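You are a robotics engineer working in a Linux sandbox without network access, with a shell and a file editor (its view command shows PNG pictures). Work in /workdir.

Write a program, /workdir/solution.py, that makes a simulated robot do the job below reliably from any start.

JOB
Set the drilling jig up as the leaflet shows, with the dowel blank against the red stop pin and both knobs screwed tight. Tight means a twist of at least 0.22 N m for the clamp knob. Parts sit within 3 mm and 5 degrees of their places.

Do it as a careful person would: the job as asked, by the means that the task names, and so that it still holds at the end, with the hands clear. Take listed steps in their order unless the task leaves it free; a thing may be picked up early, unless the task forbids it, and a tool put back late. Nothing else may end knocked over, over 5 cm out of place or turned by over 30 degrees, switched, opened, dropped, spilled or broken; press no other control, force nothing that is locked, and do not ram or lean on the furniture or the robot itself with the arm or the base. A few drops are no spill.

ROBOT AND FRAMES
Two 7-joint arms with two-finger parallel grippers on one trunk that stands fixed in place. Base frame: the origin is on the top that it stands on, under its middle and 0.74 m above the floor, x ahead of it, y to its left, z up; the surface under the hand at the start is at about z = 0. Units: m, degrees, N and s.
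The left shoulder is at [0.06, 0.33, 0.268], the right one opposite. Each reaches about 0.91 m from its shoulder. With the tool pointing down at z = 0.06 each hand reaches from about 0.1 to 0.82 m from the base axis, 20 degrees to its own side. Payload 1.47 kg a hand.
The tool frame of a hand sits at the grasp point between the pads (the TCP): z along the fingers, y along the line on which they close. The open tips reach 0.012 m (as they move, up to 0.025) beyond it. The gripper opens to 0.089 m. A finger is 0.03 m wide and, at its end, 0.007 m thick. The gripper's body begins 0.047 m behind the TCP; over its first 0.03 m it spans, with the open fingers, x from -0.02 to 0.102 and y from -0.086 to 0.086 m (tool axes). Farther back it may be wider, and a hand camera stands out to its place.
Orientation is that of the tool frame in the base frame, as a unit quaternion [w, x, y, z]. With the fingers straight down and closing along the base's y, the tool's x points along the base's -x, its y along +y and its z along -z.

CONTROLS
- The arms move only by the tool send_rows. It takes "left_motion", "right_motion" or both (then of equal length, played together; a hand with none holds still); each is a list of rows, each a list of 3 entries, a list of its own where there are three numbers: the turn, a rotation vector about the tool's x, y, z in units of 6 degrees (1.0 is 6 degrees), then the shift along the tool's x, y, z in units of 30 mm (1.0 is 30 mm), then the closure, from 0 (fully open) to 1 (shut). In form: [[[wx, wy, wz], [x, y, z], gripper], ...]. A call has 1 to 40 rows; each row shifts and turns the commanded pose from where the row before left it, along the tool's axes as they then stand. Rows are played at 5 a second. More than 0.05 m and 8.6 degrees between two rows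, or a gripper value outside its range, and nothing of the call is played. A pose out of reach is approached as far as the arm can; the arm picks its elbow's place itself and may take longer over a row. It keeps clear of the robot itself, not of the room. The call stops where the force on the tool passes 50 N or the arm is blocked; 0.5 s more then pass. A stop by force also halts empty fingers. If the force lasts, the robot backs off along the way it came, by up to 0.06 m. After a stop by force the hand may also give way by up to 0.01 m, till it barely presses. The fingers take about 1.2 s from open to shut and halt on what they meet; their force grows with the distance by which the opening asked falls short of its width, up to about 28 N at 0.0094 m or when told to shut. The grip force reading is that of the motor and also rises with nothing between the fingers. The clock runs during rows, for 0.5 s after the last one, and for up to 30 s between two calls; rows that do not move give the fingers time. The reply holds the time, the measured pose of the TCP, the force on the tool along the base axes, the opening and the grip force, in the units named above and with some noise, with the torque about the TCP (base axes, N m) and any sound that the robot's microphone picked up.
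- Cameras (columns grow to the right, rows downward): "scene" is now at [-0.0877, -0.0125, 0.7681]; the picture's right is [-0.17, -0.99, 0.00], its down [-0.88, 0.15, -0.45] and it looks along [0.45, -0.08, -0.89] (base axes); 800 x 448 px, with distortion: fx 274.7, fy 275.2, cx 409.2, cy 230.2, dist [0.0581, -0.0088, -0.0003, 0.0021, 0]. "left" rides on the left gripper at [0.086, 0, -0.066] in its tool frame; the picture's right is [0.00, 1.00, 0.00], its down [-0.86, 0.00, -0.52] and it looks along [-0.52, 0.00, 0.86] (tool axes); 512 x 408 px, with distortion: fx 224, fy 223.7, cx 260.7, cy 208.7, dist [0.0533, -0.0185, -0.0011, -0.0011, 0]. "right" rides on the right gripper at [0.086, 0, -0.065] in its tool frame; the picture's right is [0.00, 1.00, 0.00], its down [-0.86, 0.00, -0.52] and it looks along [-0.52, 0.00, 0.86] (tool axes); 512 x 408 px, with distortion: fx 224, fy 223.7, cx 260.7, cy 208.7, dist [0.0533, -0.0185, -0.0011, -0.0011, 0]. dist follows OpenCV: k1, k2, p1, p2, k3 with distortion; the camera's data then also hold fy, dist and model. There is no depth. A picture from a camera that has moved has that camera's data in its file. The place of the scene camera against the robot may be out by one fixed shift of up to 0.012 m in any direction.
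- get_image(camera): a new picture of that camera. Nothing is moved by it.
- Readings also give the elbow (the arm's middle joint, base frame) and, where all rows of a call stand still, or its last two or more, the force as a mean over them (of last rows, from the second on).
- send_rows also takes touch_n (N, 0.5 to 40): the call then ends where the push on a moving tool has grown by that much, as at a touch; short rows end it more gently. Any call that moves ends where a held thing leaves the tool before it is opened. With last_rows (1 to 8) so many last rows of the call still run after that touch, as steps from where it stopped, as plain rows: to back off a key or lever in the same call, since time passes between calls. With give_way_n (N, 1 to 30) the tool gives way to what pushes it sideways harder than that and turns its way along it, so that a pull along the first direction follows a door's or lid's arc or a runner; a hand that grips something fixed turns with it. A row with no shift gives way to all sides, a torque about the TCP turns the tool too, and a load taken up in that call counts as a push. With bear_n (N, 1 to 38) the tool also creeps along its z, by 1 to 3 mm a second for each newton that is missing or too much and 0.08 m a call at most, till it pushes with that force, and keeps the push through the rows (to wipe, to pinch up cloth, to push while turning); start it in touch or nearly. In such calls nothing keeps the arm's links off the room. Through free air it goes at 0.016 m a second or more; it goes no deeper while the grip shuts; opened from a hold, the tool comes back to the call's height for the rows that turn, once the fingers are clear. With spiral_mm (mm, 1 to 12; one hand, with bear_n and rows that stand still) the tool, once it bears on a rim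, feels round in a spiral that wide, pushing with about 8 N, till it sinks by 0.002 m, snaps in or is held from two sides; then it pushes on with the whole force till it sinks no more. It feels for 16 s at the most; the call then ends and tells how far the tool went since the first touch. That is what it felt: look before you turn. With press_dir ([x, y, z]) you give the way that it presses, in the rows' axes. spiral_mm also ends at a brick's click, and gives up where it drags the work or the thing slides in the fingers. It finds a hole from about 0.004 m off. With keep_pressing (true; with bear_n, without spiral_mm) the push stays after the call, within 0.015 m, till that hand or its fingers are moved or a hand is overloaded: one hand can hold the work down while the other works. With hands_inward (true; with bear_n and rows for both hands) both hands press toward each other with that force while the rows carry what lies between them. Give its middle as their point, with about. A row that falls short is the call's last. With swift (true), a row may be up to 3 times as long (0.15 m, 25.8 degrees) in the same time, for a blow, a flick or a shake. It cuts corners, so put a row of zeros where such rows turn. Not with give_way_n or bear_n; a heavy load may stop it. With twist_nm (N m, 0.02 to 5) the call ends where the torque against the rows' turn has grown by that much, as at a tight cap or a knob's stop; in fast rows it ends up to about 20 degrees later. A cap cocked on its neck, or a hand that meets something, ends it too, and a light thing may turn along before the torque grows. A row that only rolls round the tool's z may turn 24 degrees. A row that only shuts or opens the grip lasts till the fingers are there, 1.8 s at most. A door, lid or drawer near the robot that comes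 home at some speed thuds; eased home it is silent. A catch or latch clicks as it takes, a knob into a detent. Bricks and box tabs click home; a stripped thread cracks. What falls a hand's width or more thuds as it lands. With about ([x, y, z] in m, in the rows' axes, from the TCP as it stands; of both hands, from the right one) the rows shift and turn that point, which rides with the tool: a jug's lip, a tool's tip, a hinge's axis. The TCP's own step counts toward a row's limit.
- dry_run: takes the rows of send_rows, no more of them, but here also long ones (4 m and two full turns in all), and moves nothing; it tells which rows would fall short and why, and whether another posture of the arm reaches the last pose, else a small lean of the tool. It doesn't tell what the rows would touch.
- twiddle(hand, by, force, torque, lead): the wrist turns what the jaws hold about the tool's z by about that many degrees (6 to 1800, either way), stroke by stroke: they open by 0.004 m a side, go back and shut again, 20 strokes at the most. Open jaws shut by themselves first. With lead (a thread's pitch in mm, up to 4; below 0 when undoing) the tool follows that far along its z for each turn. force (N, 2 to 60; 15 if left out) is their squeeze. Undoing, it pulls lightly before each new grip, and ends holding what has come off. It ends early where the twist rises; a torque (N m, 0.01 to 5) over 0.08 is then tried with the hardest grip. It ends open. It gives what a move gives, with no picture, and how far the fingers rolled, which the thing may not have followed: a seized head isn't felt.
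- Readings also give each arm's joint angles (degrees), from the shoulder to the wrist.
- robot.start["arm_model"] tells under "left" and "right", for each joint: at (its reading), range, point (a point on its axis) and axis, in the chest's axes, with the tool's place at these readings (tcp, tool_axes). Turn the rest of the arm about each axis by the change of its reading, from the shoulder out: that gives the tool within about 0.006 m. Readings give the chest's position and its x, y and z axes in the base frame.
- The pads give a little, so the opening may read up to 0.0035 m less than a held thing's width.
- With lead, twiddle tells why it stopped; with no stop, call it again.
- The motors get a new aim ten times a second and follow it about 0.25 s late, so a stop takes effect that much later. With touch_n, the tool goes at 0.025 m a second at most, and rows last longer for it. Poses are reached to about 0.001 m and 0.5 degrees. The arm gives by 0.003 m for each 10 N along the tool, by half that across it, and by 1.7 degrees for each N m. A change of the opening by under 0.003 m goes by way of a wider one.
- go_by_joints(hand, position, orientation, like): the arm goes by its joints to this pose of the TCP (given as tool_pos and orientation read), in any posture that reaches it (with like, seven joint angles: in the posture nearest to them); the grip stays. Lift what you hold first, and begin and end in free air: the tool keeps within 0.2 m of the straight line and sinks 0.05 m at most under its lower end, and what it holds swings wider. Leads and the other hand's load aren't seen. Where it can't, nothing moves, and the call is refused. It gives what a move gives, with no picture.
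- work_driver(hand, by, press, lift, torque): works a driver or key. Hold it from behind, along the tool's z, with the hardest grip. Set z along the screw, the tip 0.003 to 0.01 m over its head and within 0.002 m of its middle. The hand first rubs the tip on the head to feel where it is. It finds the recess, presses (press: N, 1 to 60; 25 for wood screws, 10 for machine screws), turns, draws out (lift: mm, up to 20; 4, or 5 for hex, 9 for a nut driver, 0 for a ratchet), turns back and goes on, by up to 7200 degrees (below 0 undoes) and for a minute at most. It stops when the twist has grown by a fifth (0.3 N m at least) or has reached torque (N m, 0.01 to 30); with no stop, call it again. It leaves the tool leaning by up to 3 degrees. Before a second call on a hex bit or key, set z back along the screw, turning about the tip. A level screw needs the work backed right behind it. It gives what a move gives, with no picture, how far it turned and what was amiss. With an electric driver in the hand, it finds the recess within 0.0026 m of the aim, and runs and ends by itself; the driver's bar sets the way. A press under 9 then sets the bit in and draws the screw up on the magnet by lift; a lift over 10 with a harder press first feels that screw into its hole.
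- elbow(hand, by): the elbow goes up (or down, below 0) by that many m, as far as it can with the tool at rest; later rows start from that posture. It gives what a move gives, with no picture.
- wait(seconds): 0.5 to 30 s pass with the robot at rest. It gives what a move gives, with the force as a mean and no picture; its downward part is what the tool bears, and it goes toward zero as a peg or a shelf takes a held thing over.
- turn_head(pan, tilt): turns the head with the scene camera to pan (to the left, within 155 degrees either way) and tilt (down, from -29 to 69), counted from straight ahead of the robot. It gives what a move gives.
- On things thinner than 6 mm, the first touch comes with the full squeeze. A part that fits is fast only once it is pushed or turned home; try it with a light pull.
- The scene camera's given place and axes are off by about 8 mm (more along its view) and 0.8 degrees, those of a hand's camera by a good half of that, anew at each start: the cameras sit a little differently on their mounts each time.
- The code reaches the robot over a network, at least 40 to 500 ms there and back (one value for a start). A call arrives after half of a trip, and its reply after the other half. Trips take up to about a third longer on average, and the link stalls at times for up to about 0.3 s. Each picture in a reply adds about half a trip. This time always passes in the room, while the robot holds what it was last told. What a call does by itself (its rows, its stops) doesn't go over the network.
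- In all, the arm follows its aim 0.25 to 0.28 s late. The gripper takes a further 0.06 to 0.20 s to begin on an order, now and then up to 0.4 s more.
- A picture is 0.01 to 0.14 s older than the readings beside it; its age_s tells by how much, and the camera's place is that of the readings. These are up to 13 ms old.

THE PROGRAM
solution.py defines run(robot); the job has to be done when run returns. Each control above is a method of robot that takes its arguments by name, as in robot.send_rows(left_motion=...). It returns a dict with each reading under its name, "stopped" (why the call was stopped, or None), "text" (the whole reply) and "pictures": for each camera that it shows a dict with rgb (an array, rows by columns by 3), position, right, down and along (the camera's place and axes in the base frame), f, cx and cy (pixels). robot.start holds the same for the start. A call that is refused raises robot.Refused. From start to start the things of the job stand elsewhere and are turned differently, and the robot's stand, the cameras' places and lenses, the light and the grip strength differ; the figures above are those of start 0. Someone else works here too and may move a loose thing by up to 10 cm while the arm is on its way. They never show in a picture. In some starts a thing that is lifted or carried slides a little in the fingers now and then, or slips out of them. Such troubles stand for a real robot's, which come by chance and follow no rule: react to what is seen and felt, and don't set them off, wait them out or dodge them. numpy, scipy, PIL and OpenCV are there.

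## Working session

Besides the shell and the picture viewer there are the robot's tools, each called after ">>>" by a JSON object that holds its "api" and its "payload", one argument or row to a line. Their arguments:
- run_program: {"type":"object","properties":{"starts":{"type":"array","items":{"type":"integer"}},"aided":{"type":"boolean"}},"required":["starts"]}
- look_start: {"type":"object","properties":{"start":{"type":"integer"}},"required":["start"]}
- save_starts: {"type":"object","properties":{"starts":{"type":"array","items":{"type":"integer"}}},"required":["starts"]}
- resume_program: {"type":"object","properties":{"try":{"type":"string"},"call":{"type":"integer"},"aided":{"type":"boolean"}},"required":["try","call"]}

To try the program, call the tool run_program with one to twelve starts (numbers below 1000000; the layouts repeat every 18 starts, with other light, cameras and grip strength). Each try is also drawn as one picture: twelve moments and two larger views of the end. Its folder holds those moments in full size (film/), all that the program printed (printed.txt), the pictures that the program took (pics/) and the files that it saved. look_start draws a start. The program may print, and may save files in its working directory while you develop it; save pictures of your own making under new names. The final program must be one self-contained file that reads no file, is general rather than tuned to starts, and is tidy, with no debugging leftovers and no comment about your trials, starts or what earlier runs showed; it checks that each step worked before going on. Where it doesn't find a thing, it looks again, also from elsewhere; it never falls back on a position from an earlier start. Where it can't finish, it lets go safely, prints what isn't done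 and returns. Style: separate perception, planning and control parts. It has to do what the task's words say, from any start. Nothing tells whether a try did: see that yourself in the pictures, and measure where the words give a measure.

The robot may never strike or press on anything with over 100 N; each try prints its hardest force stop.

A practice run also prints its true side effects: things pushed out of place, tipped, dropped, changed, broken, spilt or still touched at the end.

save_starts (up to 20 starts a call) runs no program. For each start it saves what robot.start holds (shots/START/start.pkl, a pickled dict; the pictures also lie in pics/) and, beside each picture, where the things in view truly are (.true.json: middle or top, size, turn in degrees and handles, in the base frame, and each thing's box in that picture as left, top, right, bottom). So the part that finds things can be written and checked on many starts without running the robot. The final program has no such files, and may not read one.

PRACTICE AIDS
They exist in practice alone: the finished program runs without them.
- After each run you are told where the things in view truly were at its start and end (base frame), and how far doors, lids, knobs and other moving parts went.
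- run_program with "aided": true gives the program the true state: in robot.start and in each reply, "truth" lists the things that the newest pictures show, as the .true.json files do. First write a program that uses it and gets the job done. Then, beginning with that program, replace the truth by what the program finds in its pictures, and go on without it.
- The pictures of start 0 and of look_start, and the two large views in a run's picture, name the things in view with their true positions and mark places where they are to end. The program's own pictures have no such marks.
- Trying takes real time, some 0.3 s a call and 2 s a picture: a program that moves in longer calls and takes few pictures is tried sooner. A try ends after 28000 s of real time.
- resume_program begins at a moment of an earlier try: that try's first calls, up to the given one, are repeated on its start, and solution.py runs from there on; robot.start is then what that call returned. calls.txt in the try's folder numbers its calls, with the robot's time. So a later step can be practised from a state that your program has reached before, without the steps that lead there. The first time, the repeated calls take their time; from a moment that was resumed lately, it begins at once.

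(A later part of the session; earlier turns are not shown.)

```bash
cd /workdir && f=runs/021_start426/log.txt; grep -nE -B4 -A0 "slipped" $f | grep -v option | cut -c1-230;  grep -E "spot|seen" $f | sed -n 6,14p | cut -c1-160; echo; f=runs/021_start419/log.txt;  grep -B5 "tight after" $f | cut -c1-260
```

```text
303-  #171 send_ R t344 [334.1 -332.9 124.1 | -60.0 -0.1 179.9] gap39.3 F[-0.7 -0.2 -0.5] M[-0.04 -0.03 0.0] J[-9 -31 9 164 6 48 55] n4 
304-  #172 send_ R t348 [333.9 -333.1 46.2 | -60.0 -0.1 179.9] gap39.3 F[-0.5 -1.8 -0.7] M[0.0 -0.01 0.01] J[-10 -15 11 168 6 27 55] n21 {touch_n: 5}
305-  #173 send_ R t350 [334.0 -333.1 46.3 | -60.0 -0.1 179.9] gap27.6 F[-0.6 -0.4 0.2] M[-0.01 0.0 0.02] J[-10 -15 11 168 6 27 55] n2 
306-  #174 send_ R t354 [334.2 -332.6 124.2 | -60.0 -0.1 179.9] gap11.7 F[0.2 1.0 0.2] M[0.0 -0.01 0.02] J[-9 -31 9 164 6 48 55] n14  row 14: the held thing left the tool
307:!! the drill bushing slipped out of the right hand
--
331-  #189 send_ R t402 [331.0 -333.7 124.3 | 59.7 -0.2 -179.9] gap39.2 F[-0.5 0.6 -0.5] M[0.01 -0.03 0.02] J[-10 -32 10 164 8 48 -66] n4 
332-  #190 send_ R t407 [331.3 -333.6 46.4 | 59.7 -0.2 -179.9] gap39.2 F[-0.5 -0.1 -0.6] M[-0.01 0.0 -0.01] J[-10 -16 12 169 7 27 -66] n21 {touch_n: 5}
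333-  #191 send_ R t408 [331.2 -333.6 46.4 | 60.2 -0.2 -179.9] gap27.9 F[-0.5 -0.4 -0.1] M[0.0 -0.01 -0.02] J[-10 -16 11 169 7 27 -66] n2 
334-  #192 send_ R t411 [331.2 -333.7 114.0 | 60.2 -0.2 -179.9] gap12.3 F[-0.4 -0.4 -0.4] M[0.02 0.01 -0.02] J[-9 -30 9 165 7 46 -66] n14  row 11: the held thing left the tool
335:!! the drill bushing slipped out of the right hand
 seen [334.3 -332.9 -0.0 | -60.0 -0.0 0.0] [0.6 -0.4 -0.0 | -0.0 -0.0 0.0] 0.69 sight 0.92
 spot drill bushing [331.2 -334.1 -0.0 | 0.0 -0.0 0.0] 0.75 2.6 [331.5 -334.1 -0.4 | 5.7 -0.7 0.0] 0.69 2.6 [331.9 -337.0 30.3 | 180.0 0.0 180.0] 0.43 3.1
 seen [331.4 -333.7 -0.0 | 60.0 0.0 -0.0] [0.5 0.0 -0.0 | 0.0 0.0 0.0] 0.83 sight 0.92
 spot drill bushing [335.4 -335.1 -0.0 | 0.0 -0.0 0.0] 0.75 2.6 [336.0 -335.1 -0.9 | 5.7 -1.4 -0.0] 0.70 2.6 [333.0 -336.6 30.3 | 180.0 0.0 -180.0] 0.44 3.1
 seen [335.3 -334.7 -0.0 | 90.0 0.0 -0.0] [0.4 0.1 -0.0 | 0.0 0.0 0.0] 0.8 sight 0.92
 seen [224.4 -354.2 -0.0 | -75.0 0.0 0.0] [0.6 -0.2 -0.0 | 0.0 0.0 0.0] 0.71 sight 0.92
 seen [195.7 -103.0 0.0 | -0.0 -0.0 0.0] [0.0 -0.4 -0.0 | -0.0 -0.0 0.0] 0.89 sight 0.82
 seen [147.4 27.9 0.0 | 150.0 -0.0 -0.0] [0.5 -0.1 -0.0 | -0.0 -0.0 -0.0] 0.9 sight 0.99
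 seen [368.7 -398.8 -0.0 | -28.9 -0.0 -0.0] [0.1 -0.4 0.0 | 0.5 -0.0 0.0] 0.84 sight 0.9

  #353 send_ R t711 [281.9 -83.9 117.9 | -86.8 -0.1 179.9] gap33.9 F[-1.4 -2.0 1.1] M[-0.07 -0.06 -0.08] J[25 -18 23 154 10 43 127] n16 {twist_nm: 0.12} row 16: the torque grew by the amount asked
  #354 send_ R t712 [281.9 -83.9 117.8 | -86.5 -0.1 179.9] gap43.6 F[-0.2 0.8 0.0] M[0.0 -0.03 -0.01] J[25 -18 23 154 10 43 127] n2 
  #355 send_ R t714 [281.1 -84.1 117.6 | 30.6 -0.1 179.9] gap43.6 F[0.5 0.5 -0.1] M[-0.03 0.01 -0.04] J[41 -17 7 154 3 43 15] n8 
  #356 send_ R t716 [281.1 -84.0 117.7 | 30.5 -0.1 179.9] gap34.0 F[0.0 -0.4 0.5] M[0.01 0.01 0.0] J[41 -17 7 154 3 43 15] n2 
  #357 send_ R t722 [281.1 -83.7 117.7 | 11.4 0.3 -180.0] gap34.0 F[-1.3 0.0 0.0] M[0.02 0.07 0.03] J[38 -17 10 154 4 43 33] n39 {twist_nm: 0.4} row 14: the torque grew by the amount asked
 tight after 5.66 turns
--
  #460 send_ R t954 [388.2 -82.8 117.5 | -103.1 0.3 -179.9] gap33.5 F[0.5 1.9 -0.2] M[0.05 0.0 -0.09] J[16 -2 20 139 1 42 139] n16 {twist_nm: 0.12} row 16: the torque grew by the amount asked
  #461 send_ R t956 [388.2 -82.7 117.5 | -103.1 0.3 -179.9] gap43.5 F[-0.5 0.0 0.3] M[0.05 0.0 0.01] J[16 -2 20 139 1 42 139] n2 
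  #462 send_ R t958 [387.1 -83.5 118.3 | 14.9 -0.2 -179.9] gap43.5 F[-0.1 0.8 -0.8] M[0.0 -0.01 -0.01] J[19 -2 18 139 1 43 21] n8 
  #463 send_ R t959 [387.2 -83.8 118.3 | 14.9 -0.3 -179.8] gap33.3 F[0.4 -1.5 0.7] M[0.04 0.02 -0.01] J[19 -2 18 139 1 43 21] n2 
  #464 send_ R t965 [387.3 -83.6 118.1 | -2.6 -0.5 -179.9] gap34.2 F[0.2 0.1 0.5] M[-0.07 -0.09 -0.15] J[18 -2 19 139 1 43 39] n39 {twist_nm: 0.41000000000000003} row 14: the torque grew by the amount asked
 tight after 5.66 turns
```

```bash
cd /workdir && wc -l src/*.py && cat dev/build.py && cat src/a_head.py src/b_shape.py
```

```text
   116 src/a_head.py
   102 src/b_shape.py
   281 src/c_parts.py
   119 src/d_view.py
    83 src/e_fit.py
   294 src/f_find.py
   122 src/g_kin.py
   468 src/h_plan.py
   198 src/i_hand.py
   104 src/j_crew.py
   447 src/k_job.py
  2334 total
import glob,sys,re,base64
final='final' in sys.argv
extra=[a for a in sys.argv[1:] if a.endswith('.py')]
state=[a for a in sys.argv[1:] if a.endswith('.pkl')]
s=''.join(open(f).read() for f in sorted(glob.glob('src/*.py')))
if final:
    s=''.join(l for l in s.splitlines(True) if not l.rstrip().endswith('#dbg')).replace('\n             self.scout.survey()','\n            self.scout.survey()')
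else:
    s+=''.join(open(f).read() for f in extra)+open('dev/tail.py').read()
    s+='import base64 as _b\n_STATE = '+('_pickle.loads(_b.b64decode(%r))\n'%base64.b64encode(open(state[0],'rb').read()) if state else 'None\n')
open('solution.py','w').write(s)
compile(s,'solution.py','exec')
print(len(s.splitlines()),'lines; longest',max(map(len,s.splitlines())))
"""Sets the drilling jig up as its leaflet shows and screws both clamp knobs tight.

Geometry:    frames, and the shapes of the kit's parts.
Perception:  finds the jig, the loose parts and the room in the hands' pictures, by fitting the shapes' edges.
Planning:    arm postures, grasps and paths that keep clear of the room.
Control:     guarded moves of one hand.
The job:     the leaflet's steps, each one checked before the next begins.

Units are metres, radians and newtons. A pose is a 4 x 4 matrix in the robot's base frame unless stated.
"""
import itertools
from contextlib import suppress
from dataclasses import dataclass
from functools import cached_property

import cv2
import numpy as np
from scipy import ndimage
from scipy.optimize import least_squares
from scipy.spatial.transform import Rotation

MM = 0.001
DEG = np.pi / 180
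UP = np.array([0.0, 0.0, 1.0])


# ======================================================================================================================
# Geometry
# ======================================================================================================================

def wrap(angle, period=2 * np.pi):
    return (angle + period / 2) % period - period / 2


def rot_x(angle):
    return Rotation.from_rotvec([angle, 0, 0]).as_matrix()


def rot_y(angle):
    c, s = np.cos(angle), np.sin(angle)
    o = np.zeros_like(c)
    return np.stack([c, o, s, o, o + 1, o, -s, o, c], -1).reshape(np.shape(angle) + (3, 3))


def rot_z(angle):
    c, s = np.cos(angle), np.sin(angle)
    o = np.zeros_like(c)
    return np.stack([c, -s, o, s, c, o, o, o, o + 1], -1).reshape(np.shape(angle) + (3, 3))


def pose(position=(0, 0, 0), rotation=None):
    result = np.eye(4)
    result[:3, 3] = position
    if rotation is not None:
        result[:3, :3] = rotation
    return result


def upright(x=0.0, y=0.0, z=0.0, yaw=0.0):
    return pose((x, y, z), rot_z(yaw))


def hanging(position, yaw):
    """The tool with its fingers straight down and its x axis (the camera's side) heading along yaw."""
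    return pose(position, rot_z(yaw) @ np.diag([1.0, -1.0, -1.0]))


def nudge(values):
    """The pose for a shift and a rotation vector."""
    return pose(values[:3], Rotation.from_rotvec(values[3:]).as_matrix())


def inverse(frame):
    return pose(-frame[:3, :3].T @ frame[:3, 3], frame[:3, :3].T)


def shifted(frame, shift):
    return pose(frame[:3, 3] + shift, frame[:3, :3])


def carry(frame, points):
    return np.asarray(points) @ frame[:3, :3].T + frame[:3, 3]


def yaw_of(frame):
    return np.arctan2(frame[1, 0], frame[0, 0])


def tilt_of(frame):
    return np.arccos(np.clip(frame[2, 2], -1, 1))


def separation(first, second):
    """The distance and the angle between two poses."""
    return (np.linalg.norm(first[:3, 3] - second[:3, 3]),
            Rotation.from_matrix(first[:3, :3].T @ second[:3, :3]).magnitude())


def circle(radius, count):
    angles = np.arange(count) * 2 * np.pi / count
    return np.reshape(radius, (-1, 1)) * np.c_[np.cos(angles), np.sin(angles)]


def rectangle(x0, x1, y0, y1):
    return np.array([[x0, y0], [x1, y0], [x1, y1], [x0, y1]], float)


def at_height(outline, z):
    return np.c_[outline, np.full(len(outline), z)]


def table_grid(x_range, y_range, step, z=0.0):
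    """Points on a level, with rows along x and columns along y."""
    x, y = np.meshgrid(np.arange(*x_range, step), np.arange(*y_range, step), indexing="ij")
    return np.dstack([x, y, np.full(x.shape, z)])


class Shape:
    """A rigid thing as the edges that show in a picture and the convex solids that hide them. Built in millimetres."""

    def __init__(self, spacing=3.0):
        self.spacing = spacing
        self.points = np.zeros((0, 3))
        self.tangents = np.zeros((0, 3))
        self.rods = []
        self.solids = []
        self.hulls = []

    @property
    def corners(self):
        return np.vstack(self.hulls)

    @cached_property
    def usual_count(self):
        """How many edge points show from a usual side."""
        return np.mean([len(self.edges(np.array(eye))[0]) for eye in itertools.product((-0.3, 0.3), repeat=3)])

    def _add(self, points, tangents):
        self.points = np.vstack([self.points, points * MM])
        self.tangents = np.vstack([self.tangents, tangents / np.linalg.norm(tangents, axis=1, keepdims=True)])

    def _along(self, start, end):
        length = np.linalg.norm(np.subtract(end, start))
        margin = min(1.5 / length, 0.4)
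        share = np.linspace(margin, 1 - margin, max(2, round(length / self.spacing)))
        return start + share[:, None] * np.subtract(end, start)

    def line(self, start, end):
        points = self._along(start, end)
        self._add(points, np.tile(np.subtract(end, start), (len(points), 1)))

    def loop(self, corners):
        for start, end in zip(corners, np.roll(corners, -1, 0)):
            self.line(start, end)

    def curve(self, points):
        self._add(points, np.roll(points, -1, 0) - np.roll(points, 1, 0))

    def ring(self, x, y, z, radius, count=28):
        self.curve(at_height(circle(radius, count) + (x, y), z))

    def solid(self, near, far):
        """The convex prism between two like polygons."""
        corners = np.vstack([near, far]) * MM
        axis = far[0] - near[0]
        normals = np.vstack([np.cross(np.roll(near, -1, 0) - near, axis), axis, -axis])
        normals /= np.linalg.norm(normals, axis=1, keepdims=True)
        anchors = np.vstack([near, far[:1], near[:1]]) * MM
        normals *= np.sign(np.sum(normals * (anchors - corners.mean(0)), 1))[:, None]
        self.solids.append((normals, np.sum(normals * anchors, 1)))
        self.hulls.append(corners)

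    def block(self, outline, z0, z1):
        self.solid(at_height(outline, z0), at_height(outline, z1))

    def prism(self, near, far):
        """The edges of the prism between two like polygons, but for those of the near one."""
        self.loop(far)
        for start, end in zip(near, far):
            self.line(start, end)

    def box(self, outline, z0, z1):
        """A block with its edges."""
        self.prism(at_height(outline, z0), at_height(outline, z1))
        self.block(outline, z0, z1)

    def rod(self, start, end, radius):
        """A round bar, whose outline depends on where it is seen from."""
        axis = np.subtract(end, start) / np.linalg.norm(np.subtract(end, start))
        across = np.cross(axis, (0, 1, 0))
        section = circle(radius, 16) @ np.array([across, np.cross(axis, across)])
        self.solid(start + section, end + section)
        self.rods.append((self._along(start, end) * MM, axis, radius * MM))

    def edges(self, eye):
        """Points on the edges and outlines that face the eye, and their directions."""
        points, tangents = [self.points], [self.tangents]
        for centres, axis, radius in self.rods:
            toward = eye - centres[0] - axis * ((eye - centres[0]) @ axis)
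            reach = max(np.linalg.norm(toward), 1.01 * radius)
            for side in (1, -1):
                sideways = side * np.sqrt(reach ** 2 - radius ** 2) * np.cross(axis, toward)
                points.append(centres + radius * (radius * toward + sideways) / reach ** 2)
                tangents.append(np.tile(axis, (len(centres), 1)))
        points, tangents = np.vstack(points), np.vstack(tangents)
        seen = ~self.hides(points, eye, -0.2 * MM)
        return points[seen], tangents[seen]

    def hides(self, points, eye, growth):
        """Which points lie in or behind the solids, grown by a margin."""
        hidden = np.zeros(len(points), bool)
        for normals, offsets in self.solids:
            closing = (eye - points) @ normals.T
            closing[np.abs(closing) < 1e-12] = 1e-12
            share = (offsets + growth - points @ normals.T) / closing
            hidden |= np.where(closing < 0, share, 0).max(1) < np.where(closing > 0, share, 1).min(1)
        return hidden
```

```bash
cd /workdir && cat src/c_parts.py src/d_view.py
```

```text
# The jig's frame has its origin on the table under the base's middle, and x toward the cradle's end.
PLATE_TOP, POCKET_FLOOR, POST_TOP, STUD_TOP, SOCKET_TOP = 17.75, 10.0, 60.65, 100.2, 26.4
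CLAMP_X, STUD_Y, BUSHING_X, CRADLE_X, SOCKET_X = -46.3, 52.9, 19.0, 107.2, -122.3
THREAD_START, PITCH = 98.0, 1.25


def base_shape():
    shape = Shape(5)
    shape.box(rectangle(-147, 147, -71.5, 71.5), 0, PLATE_TOP)
    for x, half in ((CLAMP_X, 42.7), (CRADLE_X, 15.6)):
        shape.loop(at_height(rectangle(x - half, x + half, -25.6, 25.6), PLATE_TOP))
    for side in (1, -1):
        shape.box(rectangle(-17.6, 17.6, -15.7, 15.7) + (CLAMP_X, side * STUD_Y), PLATE_TOP, POST_TOP)
        shape.rod((CLAMP_X, side * STUD_Y, POST_TOP), (CLAMP_X, side * STUD_Y, STUD_TOP - 0.5), 3.9)
        shape.ring(CLAMP_X, side * STUD_Y, STUD_TOP, 3.0, 12)
        for end in (1, -1):
            shape.ring(end * 132.2, side * 56.9, 18.1, 4.1, 12)
    shape.ring(SOCKET_X, 0, SOCKET_TOP, 10.7)
    shape.ring(SOCKET_X, 0, SOCKET_TOP, 6.45, 20)
    shape.block(circle(10.7, 12) + (SOCKET_X, 0), PLATE_TOP, SOCKET_TOP)
    return shape


def vee_shape(half_length):
    shape = Shape()
    profile = np.array([(-24.9, 0), (24.9, 0), (24.9, 28.8), (17.2, 28.8), (0, 11.7), (-17.2, 28.8), (-24.9, 28.8)])
    flank = np.array([(-2, 0), (24.9, 0), (24.9, 28.8), (17.2, 28.8), (-2, 9.7)])

    def ends(outline):
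        return [np.c_[np.full(len(outline), x), outline] for x in (-half_length, half_length)]

    shape.prism(*ends(profile))
    shape.loop(ends(profile)[0])
    for side in (1, -1):
        shape.solid(*ends(flank * (side, 1)))
    return shape


def bridge_shape():
    shape = Shape()
    half = np.array([(39.8, -20), (39.8, 20), (18, 20), (18, 68.8), (-18, 68.8), (-18, 20)])
    outline = np.vstack([half, -half])
    shape.prism(at_height(outline, 0), at_height(outline, 22))
    shape.block(rectangle(-39.8, 39.8, -20, 20), 0, 22)
    shape.block(rectangle(-18, 18, -68.8, 68.8), 0, 22)
    for side in (1, -1):
        shape.ring(side * BUSHING_X, 0, 22, 11.1)
        shape.ring(0, side * STUD_Y, 22, 4.4, 16)
    return shape


def knob_shape():
    shape = Shape()
    lobes = circle(15.33 + 1.36 * np.cos(6 * np.arange(48) * 2 * np.pi / 48), 48)
    shape.curve(at_height(lobes, 17.6))
    shape.curve(at_height(lobes, 5.0))
    for z, radius in ((17.6, 6.1), (0, 9.0)):
        shape.ring(0, 0, z, radius, round(3.2 * radius))
        shape.ring(0, 0, z, 4.0, 16)
    shape.rod((0, 0, 5.0), (0, 0, 17.6), 16.0)
    shape.rod((0, 0, 0), (0, 0, 5.0), 9.0)
    return shape


def bushing_shape():
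    shape = Shape()
    shape.rod((0, 0, 20.6), (0, 0, 30.3), 13.7)
    shape.rod((0, 0, 0), (0, 0, 20.6), 10.8)
    shape.ring(0, 0, 30.3, 13.7, 36)
    shape.ring(0, 0, 30.8, 8.5)
    shape.ring(0, 0, 20.6, 13.7)
    shape.ring(0, 0, 0.8, 10.8)
    shape.ring(0, 0, 0, 8.3)
    return shape


def washer_shape():
    shape = Shape()
    shape.ring(0, 0, 7.6, 12.85, 36)
    shape.ring(0, 0, 0, 12.7, 36)
    for z in (0, 7.6):
        shape.ring(0, 0, z, 4.8, 20)
    shape.rod((0, 0, 0), (0, 0, 7.6), 12.7)
    return shape


def pin_shape():
    shape = Shape(2)
    shape.rod((0, 0, 36.1), (0, 0, 56.2), 5.9)
    shape.rod((0, 0, 0), (0, 0, 36.1), 5.9)
    shape.ring(0, 0, 56.2, 6.1, 20)
    shape.ring(0, 0, 36.1, 5.9, 20)
    shape.ring(0, 0, 0.6, 5.6, 20)
    return shape


def dowel_shape():
    shape = Shape(6)
    shape.rod((-127, 0, 16), (127, 0, 16), 16)
    for x in (-127, 127):
        shape.curve(np.c_[np.full(32, x), circle(16, 32) + (0, 16)])
    return shape


def pin_stand_shape():
    shape = Shape()
    shape.box(rectangle(-20, 20, -20, 20), 0, 16)
    return shape


def dowel_rest_shape():
    shape = Shape()
    shape.box(rectangle(-73, 73, -7, 7), 0, 5)
    for x in (-80, 80):
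        shape.box(rectangle(x - 7, x + 7, -23, 23), 0, 13)
    return shape


def leaflet_shape():
    """A standing leaflet, from the middle of its foot, with x into its face."""
    shape = Shape(12)
    left, right = (np.array([(0, y, 0), (195, y, 0), (150, y, 265), (140, y, 265)], float) for y in (210, -210))
    shape.loop(np.array([left[0], left[3], right[3], right[0]]))
    shape.solid(left, right)
    return shape


def stand_shape():
    """The robot's own stand: its turntable, the plate on it, the pole that bears the head, and the arms' flanges."""
    shape = Shape()
    for y in (330, -330):
        shape.block(circle(65, 16) + (60, y), 0, 10)
    shape.block(circle(64, 12) + (-5, 0), 0, 90)
    shape.block(rectangle(-60, 87, -32, 32), 0, 117)
    shape.rod((-10, 0, 110), (-160, 0, 740), 24)
    return shape


FULL_GAP = 0.0887


def finger_shape(gap):
    """The fingers and their links at this opening, in the tool's frame."""
    shape, half, tip = Shape(), gap / 2 / MM, tip_reach(gap) / MM
    for side in (1, -1):
        shape.block(rectangle(-15, 15, side * half, side * (half + 13)), tip - 50, tip)
        shape.block(rectangle(-16, 16, side * (half - 10), side * (half + 45)), -90, tip - 48)
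    return shape


def tip_reach(gap):
    """How far the fingertips lie beyond the grasp point at this opening."""
    return np.interp(gap, [0.0, 0.012, 0.03, 0.053, 0.07, 0.089], [0.025, 0.025, 0.0243, 0.0215, 0.018, 0.012])


BASE, LEAFLET, STAND = base_shape(), leaflet_shape(), stand_shape()


@dataclass(frozen=True)
class Pinch:
    """A way to hold a part, in its own frame (mm and degrees)."""
    contact: tuple  # the point midway between the pads
    floor: float    # how low the fingertips may reach when the part is in the jig
    heading: float  # of the tool's x axis; None if the pads close on the two ends of a lying round part
    width: float
    cost: float = 0.0

    def axes(self, lean):
        """The tool's axes when it leans so far (degrees) about its closing axis."""
        if self.heading is None:
            return hanging((0, 0, 0), np.pi / 2)[:3, :3] @ rot_x(np.pi / 2)
        return hanging((0, 0, 0), self.heading * DEG)[:3, :3] @ rot_y(lean * DEG)


@dataclass(frozen=True, eq=False)
class Kind:
    """A sort of part. Its frame has the origin under its middle, as it stands in the jig."""
    name: str
    shape: Shape
    colour: str
    marks: list          # points (mm) that show in its colour from any side
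    period: float        # the turn about z (degrees) that leaves it looking the same; 0 if any does
    pinches: tuple = ()
    tumbles: tuple = ()  # the turns about x and y (degrees) in which it may come to rest after a fall
    perch: float = 0.0   # how high (mm) its holder keeps it above the table
    sure: tuple = (0.42, 0.42)  # the likeness from which a fit is believed: an upright one, and a tumbled one
    steepest: float = 180.0  # the most (degrees) by which its z can tilt before it looks like a less tilted part

    @cached_property
    def middle(self):
        return (self.shape.corners.min(0) + self.shape.corners.max(0)) / 2

    def bar(self, frame):
        """The likeness from which a fit in this pose is believed."""
        return self.sure[int(tilt_of(frame) > 45 * DEG)]

    def turned(self, frame, rotation):
        """The pose after a turn, given in the part's own axes, about its middle."""
        return frame @ pose(self.middle, rotation) @ pose(-self.middle)

    def squared(self, frame):
        """Of the poses that look like this one, that with z uppermost and, if the part is round, with y level."""
        if self.steepest == 90 and frame[2, 2] < 0:
            frame = self.turned(frame, rot_y(np.pi))
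        x, y, z = np.round(frame[2, :3], 6) + 0.0
        if self is DOWEL:
            return self.turned(frame, rot_x(np.arctan2(-y, z)))
        return frame if self.period else self.turned(frame, rot_z(np.arctan2(y, x)))

    def lying(self, tumble=(0, 0), level=0.0):
        """The part's pose when it rests on a level in this tumble, with its middle over the origin."""
        frame = nudge(np.r_[0, 0, 0, np.array(tumble) * DEG, 0])
        corners = carry(frame, self.shape.corners)
        return shifted(frame, np.r_[-(corners.min(0) + corners.max(0))[:2] / 2, level - corners[:, 2].min()])


def mirrored(x, y, z):
    return [(x, y, z), (-x, y, z), (x, -y, z), (-x, -y, z)]


BLOCK_TUMBLES = ((90, 0), (0, 90), (180, 0))
JIG = Kind("base", BASE, "brown", mirrored(60, 40, 17), 360)
PIN_STAND = Kind("pin stand", pin_stand_shape(), "pale wood", mirrored(13, 13, 12), 90)
DOWEL_REST = Kind("dowel rest", dowel_rest_shape(), "pale wood", mirrored(80, 15, 10), 180)
BACKER = Kind("backer", vee_shape(41.8), "pale wood", mirrored(25, 15, 18), 180,
              (Pinch((0, 0, 14), 9.5, 90, 83.6), Pinch((0, 0, 18), 10, 0, 49.8, 1)), BLOCK_TUMBLES)
CRADLE = Kind("tail cradle", vee_shape(14.9), "teal", mirrored(6, 16, 18), 180,
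              (Pinch((0, 0, 18), 11, 0, 49.8), Pinch((0, 0, 14), 9.5, 90, 29.8, 0.5)), BLOCK_TUMBLES)
PIN = Kind("stop pin", pin_shape(), "red", [(0, 0, z) for z in (44, 48, 52)], 0,
           (Pinch((0, 0, 50), 20, 0, 11.8), Pinch((0, 0, 34), 20, 0, 11.8, 3), Pinch((0, 0, 12), 20, 0, 11.8, 4),
            Pinch((0, 0, 29), 20, None, 58, 4)), ((0, 90),), perch=4, steepest=125)
DOWEL = Kind("dowel blank", dowel_shape(), "pale wood", [(x, 0, 16) for x in (-110, -30, 30, 110)], 180,
             tuple(Pinch((x, 0, 16), 8, heading, 32, (x - 7) / 8) for x in (7, 45, 75) for heading in (0, 180)),
             perch=12, sure=(0.5, 0.5), steepest=30)
BRIDGE = Kind("guide bridge", bridge_shape(), "pale wood", mirrored(10, 35, 11) + mirrored(34, 14, 11), 180,
              (Pinch((0, 0, 13), 4, 90, 79.6), Pinch((0, 38, 13), 4, 90, 36, 3), Pinch((0, 38, 13), 4, -90, 36, 3),
               Pinch((35, 0, 13), 4, 0, 40, 5), Pinch((35, 0, 13), 4, 180, 40, 5)), steepest=90)
BUSHING = Kind("drill bushing", bushing_shape(), "grey", mirrored(7, 7, 26), 0,
               (Pinch((0, 0, 27), 22, 0, 27.4), Pinch((0, 0, 5), 22, 0, 27.4, 1), Pinch((0, 0, 15.4), 22, None, 30.8, 3)),
               ((0, 83), (0, 180)))
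WASHER = Kind("washer", washer_shape(), "grey", mirrored(6, 6, 6), 0, (Pinch((0, 0, 6), 1.3, 0, 26),), ((0, 90),),
              sure=(0.55, 0.42), steepest=90)
KNOB = Kind("clamp knob", knob_shape(), "grey", mirrored(8, 8, 11), 60,
            (Pinch((0, 0, 12), 4, 0, 34), Pinch((0, 0, 12), 4, 30, 34), Pinch((0, 0, 5), 8, 0, 34, 1),
             Pinch((0, 0, 8.8), 4, None, 17.6, 3)), ((0, 90), (0, 180)), sure=(0.48, 0.34))


@dataclass(eq=False)
class Part:
    """One loose thing. A part of the jig has a seat in the jig's frame (mm), and a height at which it meets its guide."""
    kind: Kind
    seat: tuple = None
    entry: float = None
    frame: np.ndarray = None  # its pose, if it is known
    trail: np.ndarray = None  # else a point near which it should be
    seated: bool = False
    tight: bool = False

    @property
    def done(self):
        return self.tight if self.kind is KNOB else self.seated

    def lose(self, trail):
        self.frame, self.trail, self.seated = None, trail, False


def kit():
    """The parts in the order of the leaflet's steps."""
    dowel_foot = POCKET_FLOOR + 11.7 + 16 * (np.sqrt(2) - 1)
    bridge_foot = max(dowel_foot + 32, POST_TOP)
    bridge_top = bridge_foot + 22
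    return [Part(BACKER, (CLAMP_X, 0, POCKET_FLOOR), PLATE_TOP),
            Part(CRADLE, (CRADLE_X, 0, POCKET_FLOOR), PLATE_TOP),
            Part(PIN, (SOCKET_X, 0, 10), SOCKET_TOP),
            Part(DOWEL, (SOCKET_X + 5.9 + 127, 0, dowel_foot), dowel_foot + 6),
            Part(BRIDGE, (CLAMP_X, 0, bridge_foot), STUD_TOP),
            *(Part(BUSHING, (CLAMP_X + x, 0, bridge_top - 19.7), bridge_top) for x in (-BUSHING_X, BUSHING_X)),
            *(Part(WASHER, (CLAMP_X, y, bridge_top), STUD_TOP) for y in (-STUD_Y, STUD_Y)),
            *(Part(KNOB, (CLAMP_X, y, bridge_top + 7.8), STUD_TOP) for y in (-STUD_Y, STUD_Y))]

# ======================================================================================================================
# Perception
# ======================================================================================================================

class Camera:
    """A lens, and where it sits on its tool."""

    def __init__(self, picture, tool):
        self.focal = np.array([picture["f"], picture.get("fy", picture["f"])])
        self.centre = np.array([picture["cx"], picture["cy"]])
        self.distortion = np.array(picture.get("dist", np.zeros(5)), float)
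        axes = np.c_[picture["right"], picture["down"], picture["along"]]
        self.mount = inverse(tool) @ pose(picture["position"], Rotation.from_matrix(axes).as_matrix())

    def project(self, points):
        """The pixels of points in the camera's frame; those behind it land far outside the picture."""
        flat = points[..., :2] / np.maximum(points[..., 2:], 1e-4)
        x, y = flat[..., 0], flat[..., 1]
        k1, k2, p1, p2, k3 = self.distortion
        r2 = np.minimum(x * x + y * y, 3.5)
        gain = 1 + r2 * (k1 + r2 * (k2 + r2 * k3))
        bent = np.stack([x * gain + 2 * p1 * x * y + p2 * (r2 + 2 * x * x),
                         y * gain + p1 * (r2 + 2 * y * y) + 2 * p2 * x * y], -1)
        return np.where(points[..., 2:] > 1e-4, np.clip(bent * self.focal + self.centre, -9e3, 9e3), -9e3)


class View:
    """One picture, with the pose of the tool that took it and the shapes and balls that may block its sight."""

    def __init__(self, rgb, camera, tool, blockers=(), balls=np.zeros((0, 4))):
        self.rgb = np.asarray(rgb, np.float32)
        self.smooth = cv2.GaussianBlur(self.rgb, (0, 0), 0.7)
        self.camera, self.tool, self.blockers, self.balls = camera, tool, list(blockers), balls
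        self._slopes = {}

    @property
    def eye(self):
        return self.tool @ self.camera.mount

    @cached_property
    def tones(self):
        """For each pixel its redness and yellowness, counted from the table's grey, and its brightness."""
        red, green, blue = np.moveaxis(np.log(self.smooth + 8), 2, 0)
        tones = np.dstack([red - green, green - blue, (red + green + blue) / 3])
        table = table_grid((0, 0.6), (-0.7, 0.5), 0.01).reshape(-1, 3)
        seen = sample(tones[..., :2], self.pixels(table[self.shows(table)]))
        tones[..., :2] -= np.median(np.vstack([seen[np.abs(seen - 0.02).max(1) < 0.13], (0, 0)]), 0)
        return tones

    def pixels(self, points):
        return self.camera.project(carry(inverse(self.eye), points))

    def shows(self, points, blockers=()):
        """Which points are inside the picture and not blocked."""
        pixels, eye = self.pixels(points), self.eye[:3, 3]
        seen = np.all((pixels > 3) & (pixels < np.array(self.rgb.shape[1::-1]) - 4), 1)
        rays, centres = points[seen] - eye, self.balls[:, :3] - eye
        lengths = np.linalg.norm(rays, axis=1, keepdims=True)
        nearest = rays @ centres.T / lengths
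        pierced = np.sum(centres ** 2, 1) - nearest ** 2 < self.balls[:, 3] ** 2
        seen[seen] = ~np.any(pierced & (nearest > 0) & (nearest < lengths), 1)
        for shape, frame in [*self.blockers, *blockers]:
            back = inverse(frame)
            seen[seen] = ~shape.hides(carry(back, points[seen]), carry(back, eye), 1 * MM)
        return seen

    def edges(self, shape, frame, blockers=()):
        """The shape's edge points in sight (in its own frame), their pixels and the edges' normals in the picture."""
        points, tangents = shape.edges(carry(inverse(frame), self.eye[:3, 3]))
        seen = self.shows(carry(frame, points), blockers)
        points, tangents = points[seen], tangents[seen]
        pixels = self.pixels(carry(frame, points))
        steps = self.pixels(carry(frame, points + 0.1 * MM * tangents)) - pixels
        normals = steps[:, ::-1] * (1, -1) / (np.linalg.norm(steps, axis=1, keepdims=True) + 1e-12)
        return points, pixels, normals

    def edginess(self, pixels, normals, blur):
        """How clearly the picture has an edge with these normals at these pixels (-1 to 1)."""
        if blur not in self._slopes:
            soft = cv2.GaussianBlur(self.rgb, (0, 0), blur)
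            gx, gy = (cv2.Sobel(soft, -1, *order, scale=max(blur, 1) / 8) for order in ((1, 0), (0, 1)))
            xx, xy, yy = (gx * gx).sum(2), (gx * gy).sum(2), (gy * gy).sum(2)
            self._slopes[blur] = np.dstack([xx - yy, 2 * xy]) / (xx + yy + EDGE_CONTRAST ** 2)[..., None]
        slopes = sample(self._slopes[blur], pixels, cv2.INTER_LINEAR)
        nx, ny = normals[..., 0], normals[..., 1]
        return slopes[..., 0] * (nx * nx - ny * ny) + slopes[..., 1] * 2 * nx * ny

    def contrast(self, pixels, normals):
        """The change of colour per pixel along the normals."""
        first, second = sample(self.smooth, pixels - 0.6 * normals), sample(self.smooth, pixels + 0.6 * normals)
        return np.linalg.norm(second - first, axis=-1) / 1.2

    def nearest_edges(self, pixels, normals, reach):
        """How far along each normal the picture's best edge within reach lies, and how distinct it is (0 to 1)."""
        step = 0.25 if reach < 5 else 0.5
        offsets = np.arange(-reach - step, reach + 1.5 * step, step)
        spots = pixels[:, None] + offsets[:, None] * normals[:, None]
        profile = self.contrast(spots, normals[:, None])
        inner = profile[:, 1:-1]
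        peaks = (inner >= profile[:, :-2]) & (inner > profile[:, 2:])
        merit = np.sqrt(inner) * peaks * np.exp(-(offsets[1:-1] / reach) ** 2)
        rows, best = np.arange(len(pixels)), merit.argmax(1) + 1
        before, top, after = profile[rows, best - 1], profile[rows, best], profile[rows, best + 1]
        fine = np.clip((after - before) / np.maximum(4 * top - 2 * before - 2 * after, 1e-6), -0.5, 0.5)
        return offsets[best] + step * fine, top ** 2 / (top ** 2 + EDGE_CONTRAST ** 2) * (merit.max(1) > 0)


EDGE_CONTRAST = 6.0


def sample(image, pixels, interpolation=cv2.INTER_CUBIC):
    """The image's values at pixels with fractions."""
    flat = np.reshape(pixels, (-1, 2)).astype(np.float32)
    padded = np.zeros((len(flat) // 1024 + 1, 1024, 2), np.float32)
    padded.reshape(-1, 2)[:len(flat)] = flat
    values = cv2.remap(image, padded, None, interpolation, borderMode=cv2.BORDER_REPLICATE)
    return values.reshape((-1,) + image.shape[2:])[:len(flat)].reshape(np.shape(pixels)[:-1] + image.shape[2:])
```

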